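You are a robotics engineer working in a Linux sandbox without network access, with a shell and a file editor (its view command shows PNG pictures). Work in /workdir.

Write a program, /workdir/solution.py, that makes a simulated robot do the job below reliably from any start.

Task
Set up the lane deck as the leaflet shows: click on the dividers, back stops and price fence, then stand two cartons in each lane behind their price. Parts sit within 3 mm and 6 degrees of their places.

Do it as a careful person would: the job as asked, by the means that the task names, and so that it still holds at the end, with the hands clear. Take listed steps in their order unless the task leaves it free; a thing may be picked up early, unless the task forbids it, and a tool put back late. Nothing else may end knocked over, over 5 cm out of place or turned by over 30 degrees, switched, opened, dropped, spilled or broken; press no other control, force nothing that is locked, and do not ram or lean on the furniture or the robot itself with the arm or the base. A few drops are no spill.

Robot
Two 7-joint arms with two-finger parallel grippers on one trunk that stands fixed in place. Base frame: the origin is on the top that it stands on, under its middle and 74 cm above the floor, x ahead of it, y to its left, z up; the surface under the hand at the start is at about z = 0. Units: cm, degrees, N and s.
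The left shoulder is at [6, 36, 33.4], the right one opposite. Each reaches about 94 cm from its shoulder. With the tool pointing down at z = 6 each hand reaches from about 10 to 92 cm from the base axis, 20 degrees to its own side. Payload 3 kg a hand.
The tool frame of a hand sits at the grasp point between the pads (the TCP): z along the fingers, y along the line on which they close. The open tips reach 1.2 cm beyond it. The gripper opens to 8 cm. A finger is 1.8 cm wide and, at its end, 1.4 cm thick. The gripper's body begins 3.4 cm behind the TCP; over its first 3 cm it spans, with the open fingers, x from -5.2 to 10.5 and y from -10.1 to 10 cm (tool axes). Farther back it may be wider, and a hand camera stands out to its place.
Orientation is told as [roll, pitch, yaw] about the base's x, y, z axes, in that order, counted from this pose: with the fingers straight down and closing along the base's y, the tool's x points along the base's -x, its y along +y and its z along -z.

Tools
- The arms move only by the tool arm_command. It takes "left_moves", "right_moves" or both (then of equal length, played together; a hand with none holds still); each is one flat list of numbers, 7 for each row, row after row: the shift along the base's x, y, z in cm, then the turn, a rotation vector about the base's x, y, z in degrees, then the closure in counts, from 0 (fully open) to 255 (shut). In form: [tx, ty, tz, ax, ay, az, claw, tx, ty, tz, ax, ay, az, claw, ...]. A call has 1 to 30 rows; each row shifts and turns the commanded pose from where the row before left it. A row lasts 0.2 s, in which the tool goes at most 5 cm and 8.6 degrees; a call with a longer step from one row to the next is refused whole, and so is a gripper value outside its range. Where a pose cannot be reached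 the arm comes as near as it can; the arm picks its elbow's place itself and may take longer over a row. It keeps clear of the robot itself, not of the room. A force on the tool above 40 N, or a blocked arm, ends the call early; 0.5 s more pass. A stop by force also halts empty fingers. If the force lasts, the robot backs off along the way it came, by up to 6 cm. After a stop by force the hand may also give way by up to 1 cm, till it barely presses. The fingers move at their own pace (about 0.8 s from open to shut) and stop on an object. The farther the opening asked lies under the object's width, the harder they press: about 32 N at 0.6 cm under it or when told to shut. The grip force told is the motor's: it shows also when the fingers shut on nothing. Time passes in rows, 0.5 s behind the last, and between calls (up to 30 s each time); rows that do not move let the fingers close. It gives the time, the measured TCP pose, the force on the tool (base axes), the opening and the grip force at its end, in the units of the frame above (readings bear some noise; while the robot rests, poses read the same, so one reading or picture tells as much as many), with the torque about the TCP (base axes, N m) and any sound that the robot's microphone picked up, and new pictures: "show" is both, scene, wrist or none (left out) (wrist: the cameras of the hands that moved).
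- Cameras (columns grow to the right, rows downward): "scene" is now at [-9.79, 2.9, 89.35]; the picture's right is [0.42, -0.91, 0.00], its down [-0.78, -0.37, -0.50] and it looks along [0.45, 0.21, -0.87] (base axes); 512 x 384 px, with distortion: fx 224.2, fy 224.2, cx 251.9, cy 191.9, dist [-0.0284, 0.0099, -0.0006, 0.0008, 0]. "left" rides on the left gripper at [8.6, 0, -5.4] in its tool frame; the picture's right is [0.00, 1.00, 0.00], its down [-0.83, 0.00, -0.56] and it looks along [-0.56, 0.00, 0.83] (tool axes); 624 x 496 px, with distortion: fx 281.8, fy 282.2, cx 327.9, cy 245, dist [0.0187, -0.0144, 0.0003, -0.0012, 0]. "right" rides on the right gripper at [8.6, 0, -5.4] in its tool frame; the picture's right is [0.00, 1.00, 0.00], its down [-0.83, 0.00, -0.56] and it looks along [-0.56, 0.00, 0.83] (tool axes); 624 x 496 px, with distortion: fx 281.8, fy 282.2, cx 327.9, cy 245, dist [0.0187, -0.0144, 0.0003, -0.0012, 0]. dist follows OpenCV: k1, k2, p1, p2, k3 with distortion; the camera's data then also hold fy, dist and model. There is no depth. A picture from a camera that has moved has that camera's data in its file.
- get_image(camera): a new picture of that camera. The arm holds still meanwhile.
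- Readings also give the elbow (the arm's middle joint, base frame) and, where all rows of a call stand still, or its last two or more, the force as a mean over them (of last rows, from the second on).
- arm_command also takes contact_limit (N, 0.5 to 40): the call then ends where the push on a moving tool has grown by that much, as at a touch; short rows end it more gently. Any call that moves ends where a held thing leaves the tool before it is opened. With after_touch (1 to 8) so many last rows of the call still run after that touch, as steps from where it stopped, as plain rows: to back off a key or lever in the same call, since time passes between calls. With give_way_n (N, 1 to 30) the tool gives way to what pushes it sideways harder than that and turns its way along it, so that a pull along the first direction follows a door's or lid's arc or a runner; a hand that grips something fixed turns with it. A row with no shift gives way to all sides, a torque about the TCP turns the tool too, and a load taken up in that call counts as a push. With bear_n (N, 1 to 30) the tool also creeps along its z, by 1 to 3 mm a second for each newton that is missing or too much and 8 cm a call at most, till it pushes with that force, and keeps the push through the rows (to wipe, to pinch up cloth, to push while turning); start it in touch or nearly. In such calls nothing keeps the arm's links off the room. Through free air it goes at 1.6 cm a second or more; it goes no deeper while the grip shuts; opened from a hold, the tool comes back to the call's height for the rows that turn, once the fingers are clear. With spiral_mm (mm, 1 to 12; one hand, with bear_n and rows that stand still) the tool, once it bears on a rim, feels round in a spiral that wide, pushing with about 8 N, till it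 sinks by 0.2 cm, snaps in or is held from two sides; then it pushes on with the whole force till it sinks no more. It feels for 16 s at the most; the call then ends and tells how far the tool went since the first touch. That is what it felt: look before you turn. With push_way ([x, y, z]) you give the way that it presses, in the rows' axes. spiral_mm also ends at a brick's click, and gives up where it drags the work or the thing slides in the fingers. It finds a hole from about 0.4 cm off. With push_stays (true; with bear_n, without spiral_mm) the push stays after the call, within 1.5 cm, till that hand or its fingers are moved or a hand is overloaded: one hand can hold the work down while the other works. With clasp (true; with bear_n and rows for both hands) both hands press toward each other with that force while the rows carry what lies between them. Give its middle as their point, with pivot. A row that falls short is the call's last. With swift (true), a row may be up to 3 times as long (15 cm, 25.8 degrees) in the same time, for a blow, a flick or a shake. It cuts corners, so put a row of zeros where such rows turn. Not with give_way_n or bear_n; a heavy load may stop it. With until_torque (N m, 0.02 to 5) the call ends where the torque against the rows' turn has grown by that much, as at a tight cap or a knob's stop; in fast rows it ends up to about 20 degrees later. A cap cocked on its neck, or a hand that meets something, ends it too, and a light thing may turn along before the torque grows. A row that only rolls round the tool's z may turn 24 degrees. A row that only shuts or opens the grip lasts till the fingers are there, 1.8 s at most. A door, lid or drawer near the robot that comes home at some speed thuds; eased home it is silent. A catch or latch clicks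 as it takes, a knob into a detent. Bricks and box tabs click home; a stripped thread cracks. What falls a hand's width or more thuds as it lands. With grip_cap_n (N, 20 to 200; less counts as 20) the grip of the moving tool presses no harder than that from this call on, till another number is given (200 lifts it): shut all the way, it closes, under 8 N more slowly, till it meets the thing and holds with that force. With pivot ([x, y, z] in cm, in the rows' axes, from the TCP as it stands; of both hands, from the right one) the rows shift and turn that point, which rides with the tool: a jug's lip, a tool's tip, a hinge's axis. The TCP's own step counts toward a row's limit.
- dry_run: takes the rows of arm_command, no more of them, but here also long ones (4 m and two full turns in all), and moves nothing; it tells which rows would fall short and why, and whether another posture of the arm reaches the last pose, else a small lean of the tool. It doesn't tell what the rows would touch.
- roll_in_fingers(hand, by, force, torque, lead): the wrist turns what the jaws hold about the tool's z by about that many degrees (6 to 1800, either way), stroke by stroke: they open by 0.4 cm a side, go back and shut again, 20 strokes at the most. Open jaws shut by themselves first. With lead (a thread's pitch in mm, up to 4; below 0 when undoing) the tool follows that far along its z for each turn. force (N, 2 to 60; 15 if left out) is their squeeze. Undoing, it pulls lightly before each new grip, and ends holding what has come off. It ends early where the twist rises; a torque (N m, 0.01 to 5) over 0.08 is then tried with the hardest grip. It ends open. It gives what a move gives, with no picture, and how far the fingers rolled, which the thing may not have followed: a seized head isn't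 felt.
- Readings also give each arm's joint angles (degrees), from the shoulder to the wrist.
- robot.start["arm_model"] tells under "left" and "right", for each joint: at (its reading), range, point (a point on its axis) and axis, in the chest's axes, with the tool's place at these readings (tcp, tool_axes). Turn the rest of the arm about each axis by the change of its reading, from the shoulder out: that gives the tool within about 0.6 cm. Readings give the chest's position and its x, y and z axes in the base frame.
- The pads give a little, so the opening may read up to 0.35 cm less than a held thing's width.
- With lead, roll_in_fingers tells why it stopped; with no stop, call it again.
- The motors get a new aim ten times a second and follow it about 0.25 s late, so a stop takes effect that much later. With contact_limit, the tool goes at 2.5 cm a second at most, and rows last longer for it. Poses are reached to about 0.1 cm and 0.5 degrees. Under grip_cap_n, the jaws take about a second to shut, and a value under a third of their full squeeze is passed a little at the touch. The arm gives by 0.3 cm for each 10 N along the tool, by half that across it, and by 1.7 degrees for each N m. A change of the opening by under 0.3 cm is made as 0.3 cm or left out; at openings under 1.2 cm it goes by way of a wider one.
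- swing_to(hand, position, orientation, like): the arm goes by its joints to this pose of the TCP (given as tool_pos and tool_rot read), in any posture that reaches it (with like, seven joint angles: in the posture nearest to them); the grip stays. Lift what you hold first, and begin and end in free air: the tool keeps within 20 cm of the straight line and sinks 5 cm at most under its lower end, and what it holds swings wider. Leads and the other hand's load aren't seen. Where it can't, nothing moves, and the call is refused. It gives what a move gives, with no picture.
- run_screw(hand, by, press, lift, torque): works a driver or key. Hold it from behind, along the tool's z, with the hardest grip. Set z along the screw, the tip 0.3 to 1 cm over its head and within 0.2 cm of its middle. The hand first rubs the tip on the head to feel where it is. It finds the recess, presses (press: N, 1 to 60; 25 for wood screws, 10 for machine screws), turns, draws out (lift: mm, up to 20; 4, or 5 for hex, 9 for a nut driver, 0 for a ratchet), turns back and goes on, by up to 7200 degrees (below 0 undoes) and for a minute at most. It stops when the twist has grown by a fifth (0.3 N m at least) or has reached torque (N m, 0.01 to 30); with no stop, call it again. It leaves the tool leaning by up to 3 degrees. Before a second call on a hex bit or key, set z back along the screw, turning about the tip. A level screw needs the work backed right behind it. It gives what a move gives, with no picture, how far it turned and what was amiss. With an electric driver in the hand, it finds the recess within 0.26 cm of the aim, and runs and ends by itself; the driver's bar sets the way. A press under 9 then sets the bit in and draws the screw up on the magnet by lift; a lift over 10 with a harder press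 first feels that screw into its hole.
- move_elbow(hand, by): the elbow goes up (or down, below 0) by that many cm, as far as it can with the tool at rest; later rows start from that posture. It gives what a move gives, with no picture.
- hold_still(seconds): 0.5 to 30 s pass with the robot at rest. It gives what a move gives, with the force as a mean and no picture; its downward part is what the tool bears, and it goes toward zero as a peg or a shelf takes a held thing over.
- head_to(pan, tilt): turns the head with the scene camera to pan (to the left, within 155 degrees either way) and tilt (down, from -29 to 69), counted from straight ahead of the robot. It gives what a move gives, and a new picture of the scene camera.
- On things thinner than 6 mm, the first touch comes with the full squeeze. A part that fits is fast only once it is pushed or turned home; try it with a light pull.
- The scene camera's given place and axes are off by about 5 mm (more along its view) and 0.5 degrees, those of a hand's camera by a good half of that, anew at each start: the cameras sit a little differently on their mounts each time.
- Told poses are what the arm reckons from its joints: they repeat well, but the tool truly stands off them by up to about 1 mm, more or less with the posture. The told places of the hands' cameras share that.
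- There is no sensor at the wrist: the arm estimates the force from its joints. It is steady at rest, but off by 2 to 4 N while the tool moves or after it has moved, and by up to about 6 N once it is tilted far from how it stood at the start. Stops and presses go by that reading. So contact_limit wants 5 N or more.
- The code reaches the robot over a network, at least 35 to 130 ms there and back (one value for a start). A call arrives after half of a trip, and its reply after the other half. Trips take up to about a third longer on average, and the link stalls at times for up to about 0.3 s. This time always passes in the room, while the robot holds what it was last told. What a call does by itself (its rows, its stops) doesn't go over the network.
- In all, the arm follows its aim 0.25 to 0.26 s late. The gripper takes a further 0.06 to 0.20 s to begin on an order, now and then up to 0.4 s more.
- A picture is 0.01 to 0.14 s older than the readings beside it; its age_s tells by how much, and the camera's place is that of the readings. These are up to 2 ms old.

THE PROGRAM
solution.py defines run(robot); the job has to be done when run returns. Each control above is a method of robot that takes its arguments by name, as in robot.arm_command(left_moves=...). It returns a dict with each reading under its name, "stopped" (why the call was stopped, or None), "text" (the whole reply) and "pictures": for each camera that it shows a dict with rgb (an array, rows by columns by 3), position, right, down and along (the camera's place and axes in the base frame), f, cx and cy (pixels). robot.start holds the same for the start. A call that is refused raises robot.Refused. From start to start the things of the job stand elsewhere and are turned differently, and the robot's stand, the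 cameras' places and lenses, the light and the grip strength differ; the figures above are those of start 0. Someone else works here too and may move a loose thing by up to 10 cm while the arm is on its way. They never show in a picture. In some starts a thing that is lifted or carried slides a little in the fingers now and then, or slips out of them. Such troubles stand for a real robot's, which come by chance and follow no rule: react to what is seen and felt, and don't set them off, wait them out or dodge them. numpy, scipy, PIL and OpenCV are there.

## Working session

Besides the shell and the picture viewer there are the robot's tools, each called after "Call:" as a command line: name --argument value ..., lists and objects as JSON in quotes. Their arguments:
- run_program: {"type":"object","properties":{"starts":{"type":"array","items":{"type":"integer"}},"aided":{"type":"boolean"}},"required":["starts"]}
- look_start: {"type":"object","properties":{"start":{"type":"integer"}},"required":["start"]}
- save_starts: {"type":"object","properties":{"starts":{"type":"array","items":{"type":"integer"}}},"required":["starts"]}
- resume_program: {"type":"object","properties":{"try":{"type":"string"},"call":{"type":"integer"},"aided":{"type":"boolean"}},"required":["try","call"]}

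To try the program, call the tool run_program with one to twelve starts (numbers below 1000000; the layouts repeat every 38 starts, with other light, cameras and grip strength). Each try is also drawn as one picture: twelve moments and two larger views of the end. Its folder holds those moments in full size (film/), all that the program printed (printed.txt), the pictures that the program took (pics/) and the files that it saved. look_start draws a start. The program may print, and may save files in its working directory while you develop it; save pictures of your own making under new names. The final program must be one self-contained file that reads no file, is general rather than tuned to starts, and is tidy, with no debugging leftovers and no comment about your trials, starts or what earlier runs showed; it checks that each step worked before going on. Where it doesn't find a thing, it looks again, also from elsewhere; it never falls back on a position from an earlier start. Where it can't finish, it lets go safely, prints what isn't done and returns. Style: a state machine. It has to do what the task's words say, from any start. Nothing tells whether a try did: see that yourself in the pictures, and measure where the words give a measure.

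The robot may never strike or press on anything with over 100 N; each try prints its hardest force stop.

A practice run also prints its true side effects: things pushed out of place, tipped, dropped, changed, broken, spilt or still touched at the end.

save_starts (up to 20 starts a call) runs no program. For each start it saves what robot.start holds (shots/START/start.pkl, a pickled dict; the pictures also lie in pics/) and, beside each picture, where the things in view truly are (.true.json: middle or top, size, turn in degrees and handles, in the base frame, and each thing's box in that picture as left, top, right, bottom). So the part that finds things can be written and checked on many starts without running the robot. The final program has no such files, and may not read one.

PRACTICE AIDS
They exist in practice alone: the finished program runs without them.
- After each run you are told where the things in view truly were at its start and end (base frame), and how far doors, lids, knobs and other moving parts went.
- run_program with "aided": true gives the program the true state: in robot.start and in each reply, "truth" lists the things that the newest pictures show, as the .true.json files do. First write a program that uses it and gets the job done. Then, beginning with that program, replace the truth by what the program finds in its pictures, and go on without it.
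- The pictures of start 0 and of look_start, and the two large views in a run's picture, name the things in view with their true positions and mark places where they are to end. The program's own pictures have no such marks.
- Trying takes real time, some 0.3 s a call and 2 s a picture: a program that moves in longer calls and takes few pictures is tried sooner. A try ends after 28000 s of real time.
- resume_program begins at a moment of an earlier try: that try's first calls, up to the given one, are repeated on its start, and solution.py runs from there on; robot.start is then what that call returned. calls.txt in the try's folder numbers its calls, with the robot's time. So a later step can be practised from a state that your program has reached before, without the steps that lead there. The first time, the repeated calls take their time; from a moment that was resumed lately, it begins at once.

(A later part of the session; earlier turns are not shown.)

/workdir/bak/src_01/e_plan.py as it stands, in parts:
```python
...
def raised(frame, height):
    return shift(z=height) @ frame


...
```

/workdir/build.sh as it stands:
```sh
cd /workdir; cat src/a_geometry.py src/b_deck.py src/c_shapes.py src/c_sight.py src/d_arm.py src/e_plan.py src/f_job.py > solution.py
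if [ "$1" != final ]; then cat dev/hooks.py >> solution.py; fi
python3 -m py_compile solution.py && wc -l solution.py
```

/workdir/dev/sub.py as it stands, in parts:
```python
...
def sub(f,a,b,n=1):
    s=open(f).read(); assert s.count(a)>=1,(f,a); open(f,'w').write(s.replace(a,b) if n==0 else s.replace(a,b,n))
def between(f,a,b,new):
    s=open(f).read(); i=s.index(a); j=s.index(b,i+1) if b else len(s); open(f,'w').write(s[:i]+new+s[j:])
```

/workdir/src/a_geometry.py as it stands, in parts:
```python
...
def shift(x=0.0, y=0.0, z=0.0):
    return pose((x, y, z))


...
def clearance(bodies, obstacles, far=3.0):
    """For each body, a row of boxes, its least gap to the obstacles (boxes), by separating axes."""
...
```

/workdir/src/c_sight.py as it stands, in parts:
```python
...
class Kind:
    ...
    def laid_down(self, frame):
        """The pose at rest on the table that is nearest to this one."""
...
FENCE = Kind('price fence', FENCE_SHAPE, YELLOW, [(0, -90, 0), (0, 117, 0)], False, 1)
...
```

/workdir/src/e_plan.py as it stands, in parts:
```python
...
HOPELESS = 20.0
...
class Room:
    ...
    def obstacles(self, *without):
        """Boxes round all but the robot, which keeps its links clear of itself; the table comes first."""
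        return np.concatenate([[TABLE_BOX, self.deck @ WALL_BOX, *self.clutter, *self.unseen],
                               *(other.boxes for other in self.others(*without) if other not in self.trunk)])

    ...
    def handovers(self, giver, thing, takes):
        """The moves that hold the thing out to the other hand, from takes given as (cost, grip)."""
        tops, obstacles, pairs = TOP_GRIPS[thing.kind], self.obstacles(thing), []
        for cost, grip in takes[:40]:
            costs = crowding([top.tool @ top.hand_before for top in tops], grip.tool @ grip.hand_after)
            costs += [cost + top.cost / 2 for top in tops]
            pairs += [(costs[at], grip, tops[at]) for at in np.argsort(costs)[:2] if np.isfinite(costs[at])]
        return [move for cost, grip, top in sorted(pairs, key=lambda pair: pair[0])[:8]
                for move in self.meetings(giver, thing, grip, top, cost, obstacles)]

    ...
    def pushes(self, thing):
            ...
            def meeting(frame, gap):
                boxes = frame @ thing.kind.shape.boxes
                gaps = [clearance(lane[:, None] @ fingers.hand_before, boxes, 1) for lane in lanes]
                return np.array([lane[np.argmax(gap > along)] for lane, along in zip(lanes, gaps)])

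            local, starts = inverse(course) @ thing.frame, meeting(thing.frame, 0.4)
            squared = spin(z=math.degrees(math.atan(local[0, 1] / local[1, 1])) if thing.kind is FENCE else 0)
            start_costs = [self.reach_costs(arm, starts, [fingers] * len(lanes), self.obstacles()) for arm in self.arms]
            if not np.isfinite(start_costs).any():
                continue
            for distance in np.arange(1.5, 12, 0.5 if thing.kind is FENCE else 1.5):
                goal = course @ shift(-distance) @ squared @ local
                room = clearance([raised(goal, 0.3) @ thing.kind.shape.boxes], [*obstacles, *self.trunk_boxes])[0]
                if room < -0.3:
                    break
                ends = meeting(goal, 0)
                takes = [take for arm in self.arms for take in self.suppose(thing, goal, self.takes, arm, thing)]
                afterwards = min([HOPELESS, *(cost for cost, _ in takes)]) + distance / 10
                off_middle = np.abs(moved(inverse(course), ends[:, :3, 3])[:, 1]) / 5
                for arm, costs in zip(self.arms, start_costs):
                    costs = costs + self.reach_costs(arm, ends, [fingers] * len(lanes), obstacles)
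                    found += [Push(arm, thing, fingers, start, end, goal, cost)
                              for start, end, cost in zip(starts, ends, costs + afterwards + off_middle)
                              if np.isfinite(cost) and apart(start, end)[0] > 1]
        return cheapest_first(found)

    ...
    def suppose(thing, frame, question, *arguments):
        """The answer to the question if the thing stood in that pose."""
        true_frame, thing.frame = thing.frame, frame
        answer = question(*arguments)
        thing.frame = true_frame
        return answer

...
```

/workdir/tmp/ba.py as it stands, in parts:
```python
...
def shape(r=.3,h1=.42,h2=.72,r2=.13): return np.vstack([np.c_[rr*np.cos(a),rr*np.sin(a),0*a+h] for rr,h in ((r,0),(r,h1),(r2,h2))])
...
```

```bash
cd /workdir && sed -n 286,332p src/e_plan.py; echo -------; cat tmp/q60.py; echo ------; cat dev/st.py
```

```text
        return [(costs[at], options[at]) for at in np.argsort(costs) if np.isfinite(costs[at])]

    def endings(self, arm, thing, takes, goals, goal_costs, place=None):
        """The moves that set the thing down at one of the goals, from takes given as (cost, grip)."""
        found = []
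        for cost, grip in takes[:1500 // len(goals)] if len(goals) else ():
            leaving = self.reach_costs(arm, goals @ grip.tool, [grip] * len(goals), self.obstacles(thing), False)
            found += [Move(arm, thing, grip, goal, place, total)
                      for goal, total in zip(goals, cost + goal_costs + leaving) if np.isfinite(total)]
        return found

    def moves(self, thing, goals, goal_costs, options=None):
        """The moves that stand the thing at one of the goals."""
        found = []
        for arm in self.arms:
            takes = [(cost, grip) for cost, grip in self.takes(arm, thing, options) if grip.stands]
            found += self.endings(arm, thing, takes, goals, goal_costs)
        return found

    def placings(self, thing, place, from_anywhere=False):
        """The moves that bring the standing thing to the place, the cheapest first; what clicks is held centrally."""
        goals, found = np.array(place.kind.twins(place.frame)), []
        costs = np.array([apart(thing.frame, goal)[1] / 120 for goal in goals])
        costs += apart(thing.frame, place.frame)[0] / 15
        for arm in self.arms:
            takes = [(grip.cost, grip) for grip in TOP_GRIPS[thing.kind]] if from_anywhere else self.takes(arm, thing)
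            if thing.kind not in CARTONS:
                takes = [(cost + grip.cost, grip) for cost, grip in takes
                         if (np.abs(grip.tool[:2, 3]) < (2.1, 3.7)).all()]
            found += self.endings(arm, thing, takes, goals, costs, place)
        return cheapest_first(found)

    def nudges(self, thing, place):
        """The moves that shift a carton by its very top, where the fingers fit in beside the others."""
        beside = [other for other in self.things if other.in_lane]
        return cheapest_first([Nudge(arm, thing, grip, place, cost + arm.parked) for arm in self.arms
                               for cost, grip in self.takes(arm, thing, NUDGE_GRIPS[thing.kind], beside)])

    def stagings(self, thing, place, can_end):
        """Moves that stand the thing on the table where it can be taken with a grip that also suits its place."""
        frames, costs = self.spots(thing)
        onward = np.full(len(frames), np.inf)
        lasts = self.placings(thing, place, True)[:40] if len(frames) else []
        for last in itertools.islice(filter(can_end, lasts), 12):
            tools = frames @ last.grip.tool
            taking = self.reach_costs(last.arm, tools, [last.grip] * len(frames), self.obstacles(thing))
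            onward = np.minimum(onward, last.cost + taking)
-------
from dev.st import *
import dev.mock as M
for run,i,kind in (('041_start135',5,DIVIDER),('041_start132',11,STOP)):
    j=state(run,i); r=j.room
    t=[t for t in r.things if t.kind is kind and not t.place and not t.upright][0]
    print(run,'deck frame of thing\n',inverse(r.deck)@t.frame, 'middle',moved(inverse(r.deck),t.middle),'low',t.lowest)
    for o in r.others(t):
        g=clearance([t.boxes],o.boxes,far=12)[0]
        if g<12: print('  near',o.kind.name,moved(inverse(r.deck),o.middle),'%.1f'%g)
    G=ALL_GRIPS[kind]; tools=t.frame@np.array([g.tool for g in G])
    gaps=clearance(tools[:,None]@np.array([g.hand_before for g in G]),[*r.obstacles(t),*r.trunk_boxes],far=1.0)
    print(' grips',len(G),'free',(gaps>0.12).sum(),'best gaps',np.sort(gaps)[::-1][:8])
    for k in np.argsort(-gaps)[:8]: print('   ',G[k].tool[:3,3],G[k].width,'z',tools[k,:3,2],'y',tools[k,:3,1],'%.2f'%gaps[k])
    for a in j.arms: print(a.name,len(r.takes(a,t)))
    P=r.pushes(t); print(len(P))
    seen=set()
    for p in P:
        d=np.round(p.goal[:3,3]-t.frame[:3,3],1); key=tuple(np.round(unit(d)))
        if key not in seen: seen.add(key); print('  push',p.arm.name,d,'%.1f'%p.cost)
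print(DECK_BOX)
------
from dev.mock import *
import time
np.set_printoptions(suppress=True,linewidth=220,precision=2)
def state(run,i,start=None):
    S=L('/workdir/runs/%s/states.pkl'%run); s=S[i]
    j=job_of(s['deck'],s['things'],0); j.room.clutter=s['clutter']; j.readings.update(s['readings'])
    for a in j.arms: a.aim=a.tool
    return j
def show(j):
    r=j.room
    for t in r.others():
        f=inverse(r.deck)@t.frame
        print('%-22s'%t.kind.name,moved(inverse(r.deck),t.middle),'base',t.middle[:2],'yaw %.0f'%np.degrees(np.arctan2(f[1,0],f[0,0])),'z',f[2,:3],t.place and t.place.name or '')
    for c in r.clutter:
        c=inverse(r.deck)@c; print('clutter',c[:3,3],np.abs(c[:3,:3]).sum(1))
def desc(m): return '%s %s %s %s -> %s %s grip %s w%.1f z%s cost %.1f'%(type(m).__name__,m.arm.name,m.thing.kind.name,m.thing.middle,m.place and m.place.name,m.goal[:3,3],m.grip.tool[:3,3],m.grip.width,m.grip.tool[:3,2],m.cost)
```

```bash
cd /workdir && sed -n 1,300p src/f_job.py
```

```text
# ---------------------------------------------------------------------------------------- the job

MOST_SETBACKS, MOST_MOVES, MOST_STATES = 40, 90, 1000
CLOSE_ENOUGH = 0.25, 4.5
WHOLE_TABLE = (-26, -52), (36, 48)


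class Job:
    """The state machine: each state is a method that returns the next state, or None at the end."""

    def __init__(self, robot):
        self.robot, self.readings = robot, dict(robot.start)
        self.arms = [Arm(robot, name, self.readings) for name in ('left', 'right')]
        self.arms[0].partner, self.arms[1].partner = self.arms[::-1]
        self.room = self.move = None
        self.steps, self.views = [], []
        self.amiss_at, self.searched, self.inspected, self.doubted = None, [], [], []
        self.setbacks = self.moves_begun = self.dead_ends = 0

    def run(self):
        state = self.clear_view
        for _ in range(MOST_STATES):
            try:
                state = state()
            except (self.robot.Refused, ValueError) as trouble:
                state = self.setback(f'a step failed: {trouble}', self.recover)
            if state is None or self.setbacks > MOST_SETBACKS + 5:
                break
        self.finish()

    # ---- helpers

    def open_places(self, step):
        return [place for place in step if not any(thing.place is place for thing in self.room.things)]

    def way_to(self, arm, goal, opening, then=()):
        """A way for the empty hand to the goal, from which the arm can go on along more poses, or None."""
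        body = hand_boxes(max(opening, arm.opening))
        for margin in (2.9, 1.0):
            path = self.room.route(arm, arm.tool, goal, body, self.room.obstacles(), margin, arm.joints)
            if path and arm.can_follow(path + list(then)):
                return path
        return None

    def travel(self, arm, goal, opening=FULL_OPENING):
        """Takes the empty hand to the goal."""
        path = self.way_to(arm, goal, opening)
        if path:
            arm.set_opening(opening)
        arrived = bool(path) and arm.follow(path)
        if arrived:
            arm.raise_elbow()
        return arrived

    def untwist(self, arm):
        """An arm that is stuck frees itself upwards, but not while the other one holds a part."""
        if self.travel(arm, arm.ready) or arm.partner.claw < 255:
            arm.untwist()

    def park(self, arm):
        for stuck in (False, True):
            if not arm.parked:
                if stuck or arm.twisted:
                    self.untwist(arm)
                if self.travel(arm, arm.rest):
                    arm.tuck()
        arm.waiting = not arm.parked

    def park_both(self):
        for arm in sorted(self.arms, key=lambda arm: arm.waiting) * 2:
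            self.park(arm)

    def make_ready(self, arm):
        self.park(arm.partner)
        if arm.twisted:
            self.untwist(arm)

    def look(self, arm, x, y, distance, pitch=20, yaw=0):
        """A view of a spot given in the deck's frame, or None."""
        self.make_ready(arm)
        for tool in self.room.sights(arm, moved(self.room.deck, (x, y, 1)), distance, pitch, yaw):
            if self.travel(arm, tool):
                return arm.picture(self.room.deck)
        return None

    def nearer_arm(self, x, y):
        spot = moved(self.room.deck, (x, y, 0))
        return min(self.arms, key=lambda arm: np.linalg.norm(spot - arm.chain.shoulder) + 25 * arm.parked)

    def update(self, views, low, high):
        """Brings the things between low and high up to date with the views, and looks there for those missing."""
        room = self.room
        for thing in list(room.things):
            near, others = best_views(thing, views), room.others(thing)
            score, shown = agreement(thing, near, others)
            spot = moved(inverse(room.deck), thing.middle)[:2]
            if shown < 0.7 or (spot < low).any() or (spot > high).any():
                continue
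            if thing.place and thing.kind not in CARTONS and score > 0.2:
                continue
            seen = along_lane(thing, near, others) if thing.in_lane else None
            seen, score = (seen, 1.0) if seen else relocate(thing, near, others)
            tolerance = CLOSE_ENOUGH if thing.in_lane else (0.35, 5)
            if thing.place and score > 0.2 and seen.is_at(thing.place.frame, *tolerance):
                thing.frame = seen.frame if thing.in_lane else thing.frame
                continue
            if thing.place:
                self.setback(f'the {thing.place.name} is off its place', None)
            thing.frame, thing.place = seen.frame, None
            if score < 0.55:
                room.things.remove(thing)
        if self.missing():
            volume = Volume(views, room.deck, low, high, room.others())
            for kind, count in self.missing().items():
                likely = [place.frame for step in self.steps for place in self.open_places(step) if place.kind is kind]
                room.things += Search(kind, volume, views, room.others()).find(count, likely)
        for place in self.open_places(self.current_step() or []):
            for thing in room.things:
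                if place.just_missed_by(thing) and thing.is_at(place.frame, *CLOSE_ENOUGH):
                    thing.place = place

    def current_step(self):
        return next((step for step in self.steps if self.open_places(step)), None)

    def next_place(self):
        places = self.open_places(self.current_step())
        return max(places, key=lambda place: any(map(place.just_missed_by, self.room.things)))

    def missing(self):
        counts = {kind: kind.count - sum(thing.kind is kind for thing in self.room.things) for kind in KINDS}
        return {kind: count for kind, count in counts.items() if count}

    def setback(self, text, state):
        print(text)
        self.setbacks += 1
        return state

    # ---- states: finding things

    def clear_view(self):
        for arm in self.arms:
            high = raised(arm.tool, max(0, 40 - arm.tool[2, 3]))
            across = arm.chain.sweep(high, arm.rest, arm.joints, arm.chain.solve([arm.rest])[0][0])
            arm.follow(line(arm.tool, high) + across)
            arm.tuck()
        return self.locate_deck

    def locate_deck(self):
        pan, tilt = self.robot.start['head pan, tilt']
        for turn, dip in ((0, 0), (15, -8), (-15, -8), (35, 0), (-35, 0)):
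            deck = find_deck(View(self.robot.head_to(pan=pan + turn, tilt=tilt + dip)['pictures']['scene']))
            if deck is not None:
                self.room = Room(self.arms, deck)
                return self.calibrate_cameras
        return self.setback('the deck was not found', None)

    def calibrate_cameras(self):
        """Looks at the studs from several sides with each hand, and on the way at that hand's side of the table."""
        studs, self.views = [], []
        for arm in self.arms[::-1]:
            arm.mount, arm.table = np.eye(4), None
            close = [self.look(arm, -1, y, distance + 3 * self.setbacks, pitch, yaw)
                     for y, distance, pitch, yaw in ((0, 34, 25, 0), (6, 27, 15, -60), (-6, 27, 15, 60), (0, 25, 5, 0))]
            studs.insert(0, list(filter(None, close)))
            self.views.insert(0, studs[0] + self.survey(arm))
        result = calibrate(studs, self.room.deck)
        if result is None:
            return self.setback('the studs were not made out', self.locate_deck if self.setbacks < 2 else None)
        self.room.deck, mounts = result
        self.steps = leaflet_steps(self.room.deck)
        for arm, mount, views in zip(self.arms, mounts, self.views):
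            for view in views:
                view.frame = view.told @ mount
            arm.mount, arm.table = mount, table_colour(views, self.room.deck)
            for view in views:
                classify(view, arm.table, self.room.deck)
        self.views = sum(self.views, [])
        return self.take_stock

    def survey(self, arm):
        spots = [(10, 0, 10), (14, 18, 10), (14, 40, 15), (-5, 46, 30), (-8, 30, 35), (-5, 16, 30)]
        return list(filter(None, [self.look(arm, x, y * arm.side, 38, pitch) for x, y, pitch in spots]))

    def take_stock(self):
        """Finds the leaflet, the parts and the clutter; with no leaflet seen, the hands stay off the table's back."""
        room, leaflet = self.room, find_leaflet(self.views, self.room.deck)
        room.fixtures = [] if leaflet is None else [Thing(LEAFLET, leaflet)]
        self.update(self.views, *WHOLE_TABLE)
        room.clutter, self.views = find_clutter(self.views, room.deck, room.others()), []
        room.clutter += [] if room.fixtures else [room.deck @ BACK_BOX]
        return self.search_table if self.missing() else self.choose

    def search_near(self):
        """Looks from all sides at the spot at which something went amiss; what was seen only faintly is sought anew."""
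        x, y, _ = moved(inverse(self.room.deck), self.amiss_at)
        arm = self.nearer_arm(x, y)
        sides = (34, 30, 0), (28, -5, 90), (28, -5, 10), (28, -5, -70), (28, -5, -150)
        views = list(filter(None, [self.look(arm, min(x, 20), y, distance, pitch, yaw * arm.side)
                                   for distance, pitch, yaw in sides]))
        self.room.things = [thing for thing in self.room.things
                            if thing.sure or np.linalg.norm(thing.middle - self.amiss_at) > 14]
        self.update(views, np.maximum((x - 20, y - 20), WHOLE_TABLE[0]), np.minimum((x + 20, y + 20), WHOLE_TABLE[1]))
        self.searched.append(self.amiss_at)
        self.room.unseen, self.amiss_at = [], None
        return self.search_table if self.missing() else self.choose

    def search_table(self):
        """Looks over the whole table; a part that seems to have fallen is then looked at from close by."""
        self.update([view for arm in self.arms for view in self.survey(arm)], *WHOLE_TABLE)
        for kind, count in self.missing().items():
            self.setback(f'{count} {kind.name} not found', None)
        for thing in self.room.things:
            if not thing.upright and all(np.linalg.norm(thing.middle - spot) > 14 for spot in self.searched):
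                self.amiss_at = thing.middle
        return self.choose

    def lose(self, text, thing):
        self.amiss_at = thing.middle
        self.room.things.remove(thing)
        self.room.unseen = [shift(*thing.middle[:2]) @ box(-12, 12, -12, 12, 0, 10)]
        return self.setback(f'{thing.kind.name}: {text}', self.search_near)

    def inspect(self):
        """Looks at the deck to see that all that was put there sits at its place."""
        arm = self.nearer_arm(0, 0)
        views = list(filter(None, [self.look(arm, -2, y, 30, pitch) for y, pitch in ((9, 25), (0, 5), (-9, 25))]))
        self.update(views, (-25, -32), (22, 32))
        self.inspected = [thing for thing in self.room.things if thing.place]
        return self.search_table if self.missing() else self.choose

    # ---- states: moving a part

    def choose(self):
        """Picks the next move; what has been set is inspected before each new step and at the end."""
        self.note_doubts()
        if any(arm.waiting for arm in self.arms):
            self.park_both()
        self.move, step = None, self.current_step()
        unchecked = any(thing.place and thing not in self.inspected for thing in self.room.things)
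        if self.setbacks >= MOST_SETBACKS or self.moves_begun >= MOST_MOVES:
            return None
        if self.amiss_at is not None:
            return self.search_near
        if self.doubted:
            return self.inspect if unchecked else self.secure
        if step is None or unchecked and step == self.open_places(step):
            return self.inspect if unchecked else None
        self.move = next(filter(self.feasible, self.room.options(self.next_place(), self.can_end)), None)
        self.moves_begun += 1
        return self.nudge if isinstance(self.move, Nudge) else self.approach if self.move else self.dead_end

    def dead_end(self):
        """Looks round again when no move helps; a carton that is all but at its place is left there."""
        place = self.next_place()
        for thing in self.room.things:
            if place.just_missed_by(thing):
                thing.place, place.frame = place, thing.frame
                return self.setback(f'the {place.name} may stand a little off: no room to grip it', self.choose)
        self.dead_ends += 1
        return self.setback(f'no way to set the {place.name}', self.search_table if self.dead_ends < 4 else None)

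    def note_doubts(self):
        """Doubts the clicked parts near which a hand moved while something was heard to pop off."""
        pops = [part for arm in self.arms for part in arm.pops]
        self.doubted = [thing for thing in self.room.things if thing.place and thing.kind not in CARTONS
                        and (thing in self.doubted or pops and clearance([thing.boxes], pops, far=6)[0] < 6)]
        self.inspected = [thing for thing in self.inspected if not (pops and thing in self.doubted)]
        for arm in self.arms:
            arm.pops = []

    def secure(self):
        """Presses a part that may have come loose down again, with shut fingers on its top edge."""
        thing = self.doubted.pop()
        for move in self.room.pressings(thing):
            self.make_ready(move.arm)
            if self.travel(move.arm, move.grip.backed(move.grasp), 0) and self.close_in(move):
                move.arm.last_sound = None
                move.arm.press()
                self.let_go(move)
                return self.setback(f'the {thing.place.name} was pressed again', self.choose)
        return self.setback(f'the {thing.place.name} may be loose', self.choose)

    def can_end(self, move):
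        self.make_ready(move.arm)
        return bool(self.way_to(move.arm, self.room.hover(move), move.grip.after, [move.goal @ move.hold] * 3))

    def feasible(self, move):
        onward = [move.end] if move.end is not None else self.room.way_on(move, move.grasp)
        if not onward:
            return False
        self.make_ready(move.arm)
        ending = onward[-1] if isinstance(move, Push) else move.goal @ move.hold
        then = [move.grasp] * 3 + onward + [ending] * 3
        return bool(self.way_to(move.arm, move.grip.backed(move.grasp), move.grip.before, then))

    def approach(self):
        """Looks at the part from close by, and brings the fingers beside it."""
        move, room = self.move, self.room
```

```bash
cd /workdir && sed -n 300,570p src/f_job.py; cat src/c_shapes.py
```

```text
        move, room = self.move, self.room
        arm, thing = move.arm, move.thing
        views = []
        if thing.kind is FENCE:
            views = list(filter(None, [self.look(arm, *moved(inverse(room.deck), thing.middle)[:2], 26, 15)]))
        beside = move.grip.backed(move.grasp), move.grip.before
        if not (self.travel(arm, *beside) or self.travel(arm, arm.ready) and self.travel(arm, *beside)):
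            return self.failed_grasp('the hand did not get there')
        views.append(arm.picture(room.deck))
        if not (thing.in_lane and agreement(thing, views, room.others(thing))[0] > 0.25):
            seen, score = relocate(thing, views, room.others(thing))
            if score < 0.45 or not seen.is_at(thing.frame, 0.8, 8):
                return self.failed_grasp('it is not where it was seen')
            thing.frame, thing.sure = seen.frame, True
        for other in room.things:
            if not other.place and np.linalg.norm(other.middle - thing.middle) < 18:
                score, shown = agreement(other, views[-1:], room.others(other))
                if score < 0 and shown > 0.6:
                    return self.lose('it is not where it was seen', other)
        if not self.close_in(move):
            return self.failed_grasp('the fingers met something')
        return self.push if isinstance(move, Push) else self.grip

    @staticmethod
    def close_in(move):
        """Takes the fingers the last of the way to the part; if they meet something, they go back."""
        arm = move.arm
        arrived = (arm.go(move.grip.backed(move.grasp, 3), 1.0, contact_limit=8)
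                   and arm.go(move.grasp, 0.5, contact_limit=8))
        if not arrived and apart(arm.tool, move.grasp)[0] > 0.3:
            arm.go(move.grip.backed(arm.aim), 1.5)
            return False
        return True

    def failed_grasp(self, text):
        self.room.failed_grasps.append((self.move.arm, self.move.grasp))
        return self.lose(text, self.move.thing)

    def push(self):
        move = self.move
        move.arm.go(move.end, 0.5, contact_limit=8)
        move.arm.go(line(move.arm.aim, move.grasp, 0.5)[0])
        move.arm.go(raised(move.arm.aim, APPROACH), 1.5)
        self.room.failed_grasps.append((move.arm, move.grasp))
        move.thing.frame = move.goal
        return self.lose('it had to be pushed into the open', move.thing)

    def nudge(self):
        """Shifts a carton by as much as it was seen to be off, without lifting it out of its lane."""
        move, arm = self.move, self.move.arm
        move.place.nudges += 1
        if not (self.travel(arm, move.grip.backed(move.grasp), move.grip.before) and self.close_in(move)):
            return self.failed_grasp('the fingers met something')
        arm.move_fingers(0)
        end = move.goal @ inverse(move.thing.frame) @ arm.tool
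        for tool in (raised(arm.tool, 0.3), raised(end, 0.3), end) if self.holds(move) else ():
            arm.go(tool, 0.3, contact_limit=7)
        return self.release

    def grip(self):
        move = self.move
        move.arm.move_fingers(0)
        if self.holds(move):
            move.thing.place, move.tool_at_lift = None, move.arm.tool
            move.hold = inverse(move.thing.frame) @ move.arm.tool
            return self.carry
        self.let_go(move)
        return self.failed_grasp('the grip missed it')

    @staticmethod
    def holds(move):
        return abs(move.arm.opening - move.grip.width + 0.05) < 0.2 + 0.03 * move.grip.width

    def carrying(self):
        move = self.move
        return move and move.tool_at_lift is not None and move.thing in self.room.things and self.holds(move)

    @staticmethod
    def let_go(move):
        move.arm.last_sound = None
        move.arm.move_fingers(move.grip.after)
        move.arm.go(move.grip.backed(move.arm.aim), 1.5)

    def dropped(self):
        move = self.move
        back = move.thing.frame[:3, 3] - move.held[:3, 3]
        move.thing.frame = shift(*unit(back) * min(5, np.linalg.norm(back))) @ move.held
        self.let_go(move)
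        return self.lose('it slipped from the fingers', move.thing)

    def carry(self):
        move, arm = self.move, self.move.arm
        path = self.room.way_on(move, arm.tool, arm.joints)
        arrived = path is not None and arm.follow(path)
        if not self.holds(move):
            return self.dropped
        if not arrived:
            arm.go(raised(arm.aim, 3), 1.0, contact_limit=8)
            return self.setback(f'{move.thing.kind.name}: its way is barred', self.reroute)
        arm.raise_elbow()
        return self.aim

    def aim(self):
        """Sees in one picture how the part sits in the fingers and where its place is."""
        move, room = self.move, self.room
        arm, others, unseen = move.arm, room.others(move.thing), move.goal @ move.hold
        view = arm.picture(room.deck)
        seen = in_hand(Thing(move.thing.kind, move.held), [view], others, arm.tool, move.tool_at_lift)
        move.hold = inverse(seen.frame) @ arm.tool if seen else move.hold
        move.target = move.goal @ move.hold
        if isinstance(move, Handover):
            self.views = [view]
            return self.take_over
        if move.place and seen:
            fixed = [other for other in others if other.kind is DECK or other.place and other.kind not in CARTONS]
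            loose = [seen, *(other for other in others if other not in fixed)]
            move.target = deck_offset(view, fixed, loose) @ move.target
        if move.thing.kind in CARTONS:
            # A carton's edges are soft, so a small miss is as likely to lie in the picture as in the grip.
            miss = (unseen - move.target)[:2, 3]
            move.target = shift(*0.4 * miss * (np.abs(miss) < 0.42)) @ move.target
        if apart(arm.tool, move.target)[1] > 3 and not room.fits(move):
            return self.setback(f'{move.thing.kind.name}: it has swung in the fingers', self.reroute)
        return self.click if move.place and move.thing.kind not in CARTONS else self.stand

    def take_over(self):
        """The other hand grips the part by its top; then the first one lets go and leaves."""
        given = self.move
        given.arm.waiting = True
        taken = self.reach_for(given)
        if taken and self.close_in(taken):
            taken.arm.move_fingers(0)
            self.let_go(given if self.holds(taken) else taken)
        self.move = taken if taken and given.arm.claw < 255 else given
        given.arm.waiting = False
        self.park(self.move.arm.partner)
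        if not self.holds(self.move):
            return self.dropped
        if self.move is given:
            self.room.failed_grasps += [(taken.arm, taken.grasp)] if taken else []
            return self.setback(f'{given.thing.kind.name}: the other hand did not get it', self.reroute)
        taken.hold, taken.tool_at_lift = inverse(given.thing.frame) @ taken.arm.tool, taken.arm.tool
        return self.reroute

    def reach_for(self, given):
        """Brings the free hand before the part in the other one; gives its move, or None."""
        room, giver, arm, thing = self.room, given.arm, given.arm.partner, given.thing
        for _ in range(3):
            thing.frame = expected = given.held
            move = next((move for move in room.receptions(given)
                         if self.way_to(arm, move.grip.backed(move.grasp), move.grip.before, [move.grasp] * 3)), None)
            if move is None or not self.travel(arm, move.grip.backed(move.grasp), move.grip.before):
                break
            views, others = self.views + [arm.picture(room.deck)], room.others(thing) + [giver.hand_as_thing()]
            thing.frame = (in_hand(thing, views, others, giver.tool, given.tool_at_lift) or thing).frame
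            given.hold = inverse(thing.frame) @ giver.tool
            if thing.is_at(expected, 0.6, 6):
                return move
        return None

    def click(self):
        move, arm = self.move, self.move.arm
        arm.last_sound = None

        def height():
            return arm.tool[2, 3] - move.target[2, 3]

        if arm.go(raised(move.target, STUD_HEIGHT + 0.3), 0.5, contact_limit=8):
            arm.send(line(arm.aim, raised(move.target, 0.3), 0.2))
        if arm.last_sound != 'snap' and height() < 0.48:
            arm.press()
        elif arm.last_sound != 'snap' and height() < 1.8:
            arm.feel_round()
        if arm.last_sound != 'snap' and height() < 0.6 and self.holds(move):
            self.press_anew(move)
        if arm.last_sound == 'snap':
            return self.release
        if not self.holds(move):
            return self.dropped
        arm.go(self.room.hover(move), 0.5)
        move.tries += 1
        self.amiss_at = move.goal[:3, 3] if move.tries > 1 else None
        return self.setback(f'the {move.place.name} did not click', self.aim if move.tries < 2 else self.reroute)

    def press_anew(self, move):
        """Lets the part settle on its studs, and presses it with a new grip."""
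        arm = move.arm
        arm.move_fingers(move.grip.after)
        move.hold = move.grip.tool
        arm.go(raised(move.goal @ move.hold, 0.3), 0.3, contact_limit=8)
        arm.move_fingers(0)
        if self.holds(move) and arm.last_sound != 'snap':
            arm.press()

    def stand(self):
        """Lowers the part till it touches; if it lands on an edge in its lane, it is tried a little beside."""
        move, arm = self.move, self.move.arm
        height = arm.tool[2, 3] - move.target[2, 3]
        for ahead in (0, 0.15, -0.15) if move.place else (0,):
            target = shift(*ahead * self.room.deck[:3, 0]) @ move.target
            if all(arm.go(raised(target, over), 0.5, contact_limit=7) for over in (height, 1.2)):
                arm.go(raised(target, min(0, (move.goal @ move.grip.tool - target)[2, 3]) - 0.08), 0.3, contact_limit=7)
            if not self.holds(move):
                return self.dropped
            if arm.tool[2, 3] - target[2, 3] < (0.6 if move.place else 2.0):
                return self.release
            arm.go(raised(target, height), 1.0)
        self.amiss_at = move.goal[:3, 3]
        return self.setback(f'the {move.thing.kind.name} met something', self.reroute)

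    def reroute(self):
        """Finds another end for the move of the part in the hand."""
        move = self.move
        if not self.holds(move):
            return self.dropped
        move.thing.frame = move.held
        for other in self.room.onward(move) if move.tries < 5 else ():
            path = self.room.way_on(other, move.arm.tool, move.arm.joints)
            if path and move.arm.can_follow(path + [other.goal @ other.hold] * 3):
                other.tries, other.tool_at_lift = move.tries + 1, move.tool_at_lift
                self.move = other
                return self.carry
        return self.put_down

    def put_down(self):
        """Lowers the part in the hand onto whatever is below it."""
        move, arm, obstacles = self.move, self.move.arm, self.room.obstacles(self.move.thing)
        move.thing.frame = move.held
        path = line(arm.tool, raised(arm.tool, -move.thing.lowest), 0.3)
        clear = itertools.takewhile(lambda tool: clearance([tool @ move.grip.hand_after], obstacles)[0] > 0.4, path)
        arm.follow(list(clear), contact_limit=7)
        self.let_go(move)
        return self.lose('it was put down where it hung', move.thing)

    def release(self):
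        move = self.move
        move.thing.frame, move.thing.place = move.goal, move.place
        self.room.used_spots.append(move.goal[:3, 3])
        self.inspected = [thing for thing in self.inspected if thing is not move.thing]
        self.let_go(move)
        return self.choose if move.thing.upright else self.lose('it was laid down', move.thing)

    def recover(self):
        """Starts afresh after a step that failed, with the hands empty."""
        for arm in self.arms:
            arm.aim, arm.waiting = arm.tool, False
        if self.carrying():
            return self.put_down
        return self.search_table if self.steps else self.locate_deck

    def finish(self):
        """Empties and clears the hands, and tells what is not done."""
        try:
            if self.carrying():
                self.put_down()
            if self.room:
                self.park_both()
        except (self.robot.Refused, ValueError) as trouble:
            print(f'the hands may not be clear: {trouble}')
        left = [place.name for step in self.steps for place in self.open_places(step)]
        if left or not self.steps:
            print('not done:', ', '.join(left) or 'all of the job')
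        else:
            print('the lane deck is set up')


def run(robot):
    Job(robot).run()


# ---------------------------------------------------------------------------------------- the parts

def prism(outline, half_width):
    """The corners of a body with this outline in x and z."""
    return np.array([(x, y, z) for x, z in outline for y in (-half_width, half_width)], float)


def block(x0, x1, half_width, top):
    return prism([(x0, 0), (x1, 0), (x1, top), (x0, top)], half_width)


class Shape:
    """A body made of convex pieces, with points spread over its faces and along its edges."""

    def __init__(self, *pieces):
        self.pieces, self.corners = pieces, np.concatenate(pieces)
        self.boxes = np.array([box(*np.c_[piece.min(0), piece.max(0)].ravel()) for piece in pieces])
        self.middle = (self.corners.min(0) + self.corners.max(0)) / 2
        self.radius = np.linalg.norm(self.corners - self.middle, axis=1).max()
        self.planes = [np.unique(ConvexHull(piece).equations.round(6), axis=0) for piece in pieces]
        edges, faces = [], []
        for piece, planes in zip(pieces, self.planes):
            on_plane = np.abs(planes[:, :3] @ piece.T + planes[:, 3:]) < 1e-4
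            for a, b in itertools.combinations(range(len(planes)), 2):
                ends = piece[on_plane[a] & on_plane[b]]
                if len(ends) == 2 and planes[a, :3] @ planes[b, :3] < 0.8:
                    count = min(math.ceil(np.linalg.norm(ends[1] - ends[0]) / 0.3), 50)
                    edges += [(point, unit(ends[1] - ends[0]), planes[a, :3], planes[b, :3])
                              for point in np.linspace(*ends, 2 * count + 1)[1::2]]
            for plane, corners in zip(planes, on_plane):
                faces += [(point, plane[:3]) for point in self.spread(piece[corners], plane[:3])]
        edges, faces = np.array(edges), np.array(faces)
        covered = [self.depth(edges[:, 0] + 0.02 * (edges[:, 2 + side] - edges[:, 3 - side] * lean)) > 0
                   for side in (0, 1) for lean in (-1, 1)]
        self.edges = edges[~(covered[0] | covered[1] | covered[3])]
        self.faces = faces[self.depth(faces[:, 0] + 0.02 * faces[:, 1]) < 0]

    @staticmethod
    def spread(corners, normal, pitch=0.55):
        across = unit(np.cross(normal, np.eye(3)[np.abs(normal).argmin()]))
        axes = np.array([across, np.cross(normal, across)])
        flat = (corners - corners[0]) @ axes.T
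        steps = [np.linspace(low, high, 2 * max(1, round((high - low) / pitch)) + 1)[1::2]
                 for low, high in zip(flat.min(0), flat.max(0))]
        points = grid(*steps, [0]).reshape(-1, 3)[:, :2]
        sides = ConvexHull(flat).equations
        return corners[0] + points[(points @ sides[:, :2].T + sides[:, 2]).max(1) < 0] @ axes

    def depth(self, points):
        """How far inside the body the points lie; below zero outside it."""
        return np.max([-(points @ planes[:, :3].T + planes[:, 3]).max(-1) for planes in self.planes], axis=0)

    def hit(self, frame, eye, rays):
        """At what multiple of each ray from the eye the body in this pose is met (inf: never)."""
        eye, rays = (eye - frame[:3, 3]) @ frame[:3, :3], rays @ frame[:3, :3]
        nearest = np.full(rays.shape[:-1], np.inf)
        for planes in self.planes:
            slope = rays @ planes[:, :3].T + 1e-12
            cross = -(planes[:, :3] @ eye + planes[:, 3]) / slope
            enter, leave = np.where(slope < 0, cross, 0).max(-1), np.where(slope > 0, cross, np.inf).min(-1)
            nearest = np.where(enter < leave, np.minimum(nearest, enter), nearest)
        return nearest


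def rounded_blade(half_length, top, radius):
    arc = [(half_length - radius + radius * math.cos(angle), top - radius + radius * math.sin(angle))
           for angle in np.radians([0, 30, 60, 90])]
    return [(side * x, z) for x, z in [(half_length, FOOT), *arc] for side in (1, -1)]


FOOT, CARTON_WIDTH = 0.85, 5.5
DIVIDER_SHAPE = Shape(block(-6.2, 6.2, 0.8, FOOT), prism(rounded_blade(6.0, 4.0, 0.8), 0.15))
STOP_SHAPE = Shape(block(-1.3, -0.9, 2.1, 5.6), block(-0.9, 1.3, 2.1, FOOT),
                   prism([(-0.9, FOOT), (1.1, FOOT), (-0.9, 3.5)], 0.175))
STOP_SHAPE.boxes[2] = shift(0.1, 0, 2.175) @ spin(y=-37) @ box(-0.5, 0, -0.175, 0.175, -1.66, 1.66)
FENCE_SHAPE = Shape(block(-0.8, -0.5, 16.3, 3.4), block(-0.5, 0.8, 16.3, FOOT))
CARTON_SHAPES = [Shape(block(-depth / 2, depth / 2, CARTON_WIDTH / 2, height)) for _, depth, height in LANES]
```

```bash
cd /workdir && grep -n "def laid_down" -B32 -A45 src/c_sight.py | sed -n 1,130p; python3 -m tmp.q60
```

```text
72-    dark = cv2.dilate(classes[DARK], np.ones((3, 3))) * (1 - classes[:PALE].max(0))
73-    classes[PALE:] *= np.minimum(1, (1 - dark) / (1.001 - classes[DARK]))
74-    classes[DARK] = dark
75-    view.classes = cv2.merge(list(np.uint8(255 * classes.clip(0, 1))))
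76-
77-
78-class Kind:
79-    """What parts of one sort look like and how they may lie."""
80-
81-    def __init__(self, name, shape, colour, tips, reversible, count):
82-        self.name, self.shape, self.colour, self.reversible, self.count = name, shape, colour, reversible, count
83-        self.rests = [self.resting(spin(*tip)) for tip in [(0, 0, 0), *tips]]
84-        self.paint = np.full(len(shape.faces), colour)
85-        self.rounding = 0.055 if colour < PALE else 0.03 if colour == DARK else 0.0
86-        self.own = np.float32(np.arange(8) == colour)
87-        if colour < PALE:
88-            self.own[PALE] = 0.6
89-        if colour == YELLOW:
90-            self.own[:PALE] = 0.6
91-            _, y, z = shape.faces[:, 0].T
92-            for lane, middle in enumerate(LANE_Y):
93-                self.paint[(shape.faces[:, 1, 0] < -0.9) & (np.abs(y - middle) < 3.3) & (np.abs(z - 1.7) < 1.2)] = lane
94-        self.shows = np.float32(self.own > 0)
95-
96-    def resting(self, tip):
97-        """The pose, with this turn, in which the part lies on the level 0 with its middle over the origin."""
98-        return shift(*-moved(tip, self.shape.middle)[:2], -moved(tip, self.shape.corners)[:, 2].min()) @ tip
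99-
100-    def twins(self, frame):
101-        """The poses that look and serve the same as this one."""
102-        return [frame, frame @ spin(z=180)] if self.reversible else [frame]
103-
104:    def laid_down(self, frame):
105-        """The pose at rest on the table that is nearest to this one."""
106-        rests = [twin for rest in self.rests for twin in self.twins(rest)]
107-        rest = max(rests, key=lambda rest: rest[2, :3] @ frame[2, :3])
108-        turn = frame[:3, :3] @ rest[:3, :3].T
109-        yaw = math.degrees(math.atan2(turn[1, 0] - turn[0, 1], turn[0, 0] + turn[1, 1]))
110-        return shift(*moved(frame, self.shape.middle)[:2]) @ spin(z=yaw) @ rest
111-
112-
113-DIVIDER = Kind('divider', DIVIDER_SHAPE, PALE, [(102, 0, 0)], True, 5)
114-STOP = Kind('back stop', STOP_SHAPE, DARK, [(0, -90, 0), (90, 0, 0), (-90, 0, 0), (0, 115, 0)], False, 4)
115-FENCE = Kind('price fence', FENCE_SHAPE, YELLOW, [(0, -90, 0), (0, 117, 0)], False, 1)
116-CARTONS = [Kind(f'{name} carton', shape, lane, [(0, 90, 0), (90, 0, 0), (180, 0, 0)], True, 2)
117-           for lane, ((name, _, _), shape) in enumerate(zip(LANES, CARTON_SHAPES))]
118-KINDS = [*CARTONS, STOP, FENCE, DIVIDER]
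119-LEAFLET = Kind('leaflet', Shape(prism([(0, 0), (19.3, 0), (9.65, 26.5)], 21)), PALE, [], False, 1)
120-LEAFLET.shape.boxes = np.array([spin(y=20) @ box(-0.35, 9, -21.6, 21.6, -3, 28.8), box(9, 20, -21.6, 21.6, 0, 27)])
121-LEAFLET.shows[:] = 1
122-DECK = Kind('deck', Shape(moved(DECK_BOX, CUBE)), GROUND, [], False, 1)
123-ARM_FOOT = Kind("arm's foot", Shape(block(-16, 8.3, 9, 14)), PALE, [], False, 2)
124-ARM_FOOT.shape.boxes = np.array([box(-15.5, 4.5, -9.5, 9.5, 0, 4), box(-15, 7.2, -5.5, 5.5, 0, 14),
125-                                 box(-15, 5, -7.5, 7.5, 0, 14), box(-6, 6, -6, 6, 0, 70)])
126-HEAD_POLE = Kind("head's pole", Shape(block(-6, 6, 6, 2), block(-3.5, 3.5, 3.5, 85)), DARK, [], False, 1)
127-
128-
129-class Thing:
130-    """One part, with its pose and, once it has been put there, its place."""
131-
132-    def __init__(self, kind, frame):
133-        self.kind, self.frame, self.place, self.sure = kind, frame, None, True
134-
135-    @property
136-    def middle(self):
137-        return moved(self.frame, self.kind.shape.middle)
138-
139-    @property
140-    def boxes(self):
141-        return self.frame @ self.kind.shape.boxes
142-
143-    @property
144-    def lowest(self):
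145-        return moved(self.frame, self.kind.shape.corners)[:, 2].min()
146-
147-    @property
148-    def upright(self):
149-        return self.frame[2, 2] > 0.9995
041_start135 deck frame of thing
 [[-0.99 -0.07 -0.09 -0.4 ]
 [-0.11  0.63  0.77 17.86]
 [ 0.01  0.77 -0.63  2.47]
 [ 0.    0.    0.    1.  ]] middle [-0.58 19.4   1.2 ] low -0.2233661957056845
  near back stop [14.9  33.97  2.8 ] 9.8
  near back stop [ 9.2  29.68  2.8 ] 5.2
  near price fence [13.67  2.23  1.7 ] 7.4
  near divider [0.  7.7 3.4] 8.2
  near arm's foot [-26.12  29.98   7.  ] 8.3
  near deck [-0.95  0.    0.7 ] -0.1
 grips 488 free 0 best gaps [-0.67 -0.68 -0.68 -0.69 -0.7  -0.7  -0.71 -0.71]
    [5.2  1.5  0.42] 0.85 z [ 0.07 -0.63 -0.77] y [ 0.09 -0.77  0.63] -0.67
    [4.   1.5  0.42] 0.85 z [ 0.07 -0.63 -0.77] y [ 0.09 -0.77  0.63] -0.68
    [4.   1.5  0.42] 0.85 z [ 0.07 -0.63 -0.77] y [-0.09  0.77 -0.63] -0.68
    [5.2  1.5  0.42] 0.85 z [ 0.07 -0.63 -0.77] y [-0.09  0.77 -0.63] -0.69
    [2.   1.5  0.42] 0.85 z [ 0.07 -0.63 -0.77] y [ 0.09 -0.77  0.63] -0.70
    [2.   1.5  0.42] 0.85 z [ 0.07 -0.63 -0.77] y [-0.09  0.77 -0.63] -0.70
    [0.   1.5  0.42] 0.85 z [ 0.07 -0.63 -0.77] y [-0.09  0.77 -0.63] -0.71
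    [0.   1.5  0.42] 0.85 z [ 0.07 -0.63 -0.77] y [ 0.09 -0.77  0.63] -0.71
left 0
right 0
164
  push right [-1.5 -0.   0. ] 21.2
  push right [-1.1  1.1  0. ] 22.2
  push right [-1.1 -1.1  0. ] 23.3
  push right [-0.   1.5  0. ] 24.7
  push right [ 1.1 -1.1  0. ] 27.1
  push right [5.3 5.3 0. ] 27.3
  push right [7.5 0.  0. ] 30.1
041_start132 deck frame of thing
 [[ 0.03 -1.   -0.07 10.06]
 [-0.42 -0.08  0.9   3.47]
 [-0.91 -0.   -0.42  1.55]
 [ 0.    0.    0.    1.  ]] middle [9.86 6.   0.37] low -1.530553370288068e-05
  near back stop [1.7  3.85 4.2 ] 4.7
  near back stop [ 2.5  -3.85  4.2 ] 4.5
  near price fence [13.22  5.03  1.7 ] 0.1
  near divider [ 0.  -7.7  3.4] 9.7
  near divider [ 0.  15.4  3.4] 5.8
  near divider [0.  7.7 3.4] 1.5
  near divider [0.  0.  3.4] 2.2
  near leaflet [31.15 -2.17 13.25] 8.6
  near deck [-0.95  0.    0.7 ] 0.1
 grips 408 free 0 best gaps [-1.19 -1.19 -1.24 -1.24 -1.25 -1.25 -1.26 -1.26]
    [-1.4  0.   0.6] 4.2 z [-0.04  0.57 -0.82] y [1.   0.07 0.  ] -1.19
    [-1.4  0.   0.6] 4.2 z [-0.04  0.57 -0.82] y [-1.   -0.07 -0.  ] -1.19
    [-0.7  0.   0.6] 4.2 z [-0.02  0.34 -0.94] y [1.   0.07 0.  ] -1.24
    [-0.7  0.   0.6] 4.2 z [-0.02  0.34 -0.94] y [-1.   -0.07 -0.  ] -1.24
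    [1.  0.  0.4] 4.2 z [-0.01  0.09 -1.  ] y [1.   0.07 0.  ] -1.25
    [1.  0.  0.4] 4.2 z [-0.01  0.09 -1.  ] y [-1.   -0.07 -0.  ] -1.25
    [-1.4  0.   0.6] 4.2 z [-0.02  0.34 -0.94] y [-1.   -0.07 -0.  ] -1.26
    [-1.4  0.   0.6] 4.2 z [-0.02  0.34 -0.94] y [1.   0.07 0.  ] -1.26
left 0
right 0
66
  push right [0.  1.5 0. ] 20.9
  push right [-0.  -1.5  0. ] 20.9
[[ 8.35  0.    0.   -0.95]
 [ 0.   17.8   0.    0.  ]
 [ 0.    0.    0.7   0.7 ]
 [ 0.    0.    0.    1.  ]]
```

```bash
cd /workdir && cat > tmp/e18.py <<'EOF'
from dev.sub import *
between(P,"            for distance in np.arange(1.5, 12, 0.5 if thing.kind is FENCE else 1.5):","                off_middle =",
'''            for distance in np.arange(1.5, 12, 0.5) if thing.kind is FENCE else np.arange(2.5, 12, 1.5):
                goal = course @ shift(-distance) @ squared @ local
                if clearance([raised(goal, 0.3) @ thing.kind.shape.boxes], around)[0] < -0.3:
                    break
                ends, flat = meeting(goal, 0), thing.kind.laid_down(goal)
                room = clearance([flat @ thing.kind.shape.boxes], around[1:], far=6)[0]
                goal = flat if room > 0 else goal
                takes = [take for arm in self.arms for take in self.suppose(thing, goal, self.takes, arm, thing)]
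                afterwards = min([HOPELESS, *(cost for cost, _ in takes)]) + (6 - room) / (4 if takes else 0.5)
''')
sub(P,"costs + afterwards + off_middle)","costs + afterwards + off_middle + distance / 10)")
sub(P,"""self.obstacles(thing), []
        if thing.kind is FENCE:
            ways =""","""self.obstacles(thing), []
        around = [*obstacles, *self.trunk_boxes]
        if thing.kind is FENCE:
            ways =""")
EOF
cat dev/sub.py; python3 -m tmp.e18 && sh build.sh && sed -n '/def pushes/,/def suppose/p' src/e_plan.py && python3 -m tmp.q60 | grep -v "^    \["
```

```text
S='src/c_sight.py'; A='src/d_arm.py'; P='src/e_plan.py'; J='src/f_job.py'; H='dev/hooks.py'; B='src/b_deck.py'; C='src/c_shapes.py'
def sub(f,a,b,n=1):
    s=open(f).read(); assert s.count(a)>=1,(f,a); open(f,'w').write(s.replace(a,b) if n==0 else s.replace(a,b,n))
def between(f,a,b,new):
    s=open(f).read(); i=s.index(a); j=s.index(b,i+1) if b else len(s); open(f,'w').write(s[:i]+new+s[j:])
2398 solution.py
    def pushes(self, thing):
        """The ways to shove the thing to where it is easier to grip, the cheapest first."""
        fingers, obstacles, found = OPEN_HAND if thing.kind is FENCE else SHUT_HAND, self.obstacles(thing), []
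        around = [*obstacles, *self.trunk_boxes]
        if thing.kind is FENCE:
            ways = [(0, aside, 1.55 + lean / 100, lean, 0)
                    for lean in (0, 3, 6, 10, 14, 18) for aside in (0, -1.5, 1.5, -3, 3)]
        else:
            ways = [(heading, 0, thing.lowest + height, 0, yaw)
                    for heading in range(0, 360, 45) for height in (1.55, 2.2, 3.2) for yaw in range(0, 360, 90)]
        for heading, group in itertools.groupby(ways, key=lambda way: way[0]):
            course = shift(*thing.middle[:2]) @ pose(rotation=self.deck[:3, :3]) @ spin(z=heading)
            lanes = np.array([[course @ shift(behind, aside, height) @ spin(y=-lean) @ spin(z=yaw) @ TOOL_DOWN
                               for behind in np.arange(10, -14, -0.1)] for _, aside, height, lean, yaw in group])

            def meeting(frame, gap):
                boxes = frame @ thing.kind.shape.boxes
                gaps = [clearance(lane[:, None] @ fingers.hand_before, boxes, 1) for lane in lanes]
                return np.array([lane[np.argmax(gap > along)] for lane, along in zip(lanes, gaps)])

            local, starts = inverse(course) @ thing.frame, meeting(thing.frame, 0.4)
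            squared = spin(z=math.degrees(math.atan(local[0, 1] / local[1, 1])) if thing.kind is FENCE else 0)
            start_costs = [self.reach_costs(arm, starts, [fingers] * len(lanes), self.obstacles()) for arm in self.arms]
            if not np.isfinite(start_costs).any():
                continue
            for distance in np.arange(1.5, 12, 0.5) if thing.kind is FENCE else np.arange(2.5, 12, 1.5):
                goal = course @ shift(-distance) @ squared @ local
                if clearance([raised(goal, 0.3) @ thing.kind.shape.boxes], around)[0] < -0.3:
                    break
                ends, flat = meeting(goal, 0), thing.kind.laid_down(goal)
                room = clearance([flat @ thing.kind.shape.boxes], around[1:], far=6)[0]
                goal = flat if room > 0 else goal
                takes = [take for arm in self.arms for take in self.suppose(thing, goal, self.takes, arm, thing)]
                afterwards = min([HOPELESS, *(cost for cost, _ in takes)]) + (6 - room) / (4 if takes else 0.5)
                off_middle = np.abs(moved(inverse(course), ends[:, :3, 3])[:, 1]) / 5
                for arm, costs in zip(self.arms, start_costs):
                    costs = costs + self.reach_costs(arm, ends, [fingers] * len(lanes), obstacles)
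                    found += [Push(arm, thing, fingers, start, end, goal, cost)
                              for start, end, cost in zip(starts, ends, costs + afterwards + off_middle + distance / 10)
                              if np.isfinite(cost) and apart(start, end)[0] > 1]
        return cheapest_first(found)

    @staticmethod
    def suppose(thing, frame, question, *arguments):
041_start135 deck frame of thing
 [[-0.99 -0.07 -0.09 -0.4 ]
 [-0.11  0.63  0.77 17.86]
 [ 0.01  0.77 -0.63  2.47]
 [ 0.    0.    0.    1.  ]] middle [-0.58 19.4   1.2 ] low -0.2233661957056845
  near back stop [14.9  33.97  2.8 ] 9.8
  near back stop [ 9.2  29.68  2.8 ] 5.2
  near price fence [13.67  2.23  1.7 ] 7.4
  near divider [0.  7.7 3.4] 8.2
  near arm's foot [-26.12  29.98   7.  ] 8.3
  near deck [-0.95  0.    0.7 ] -0.1
 grips 488 free 0 best gaps [-0.67 -0.68 -0.68 -0.69 -0.7  -0.7  -0.71 -0.71]
left 0
right 0
141
  push right [-1.7  1.4 -1.5] 7.8
  push right [ 0.   3.6 -1.5] 8.1
  push right [ 0.   2.1 -1.5] 8.2
  push right [-2.8  2.4 -1.5] 8.4
  push right [ 5.   4.5 -1.5] 11.3
  push right [ 1.8  1.4 -1.5] 12.7
  push right [-4. -0.  0.] 35.5
  push right [7. 0. 0.] 44.8
041_start132 deck frame of thing
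 [[ 0.03 -1.   -0.07 10.06]
 [-0.42 -0.08  0.9   3.47]
 [-0.91 -0.   -0.42  1.55]
 [ 0.    0.    0.    1.  ]] middle [9.86 6.   0.37] low -1.530553370288068e-05
  near back stop [1.7  3.85 4.2 ] 4.7
  near back stop [ 2.5  -3.85  4.2 ] 4.5
  near price fence [13.22  5.03  1.7 ] 0.1
  near divider [ 0.  -7.7  3.4] 9.7
  near divider [ 0.  15.4  3.4] 5.8
  near divider [0.  7.7 3.4] 1.5
  near divider [0.  0.  3.4] 2.2
  near leaflet [31.15 -2.17 13.25] 8.6
  near deck [-0.95  0.    0.7 ] 0.1
 grips 408 free 0 best gaps [-1.19 -1.19 -1.24 -1.24 -1.25 -1.25 -1.26 -1.26]
left 0
right 0
64
  push right [-0.  -2.5 -0. ] 32.8
  push right [0.  2.5 0. ] 33.6
[[ 8.35  0.    0.   -0.95]
 [ 0.   17.8   0.    0.  ]
 [ 0.    0.    0.7   0.7 ]
 [ 0.    0.    0.    1.  ]]
```

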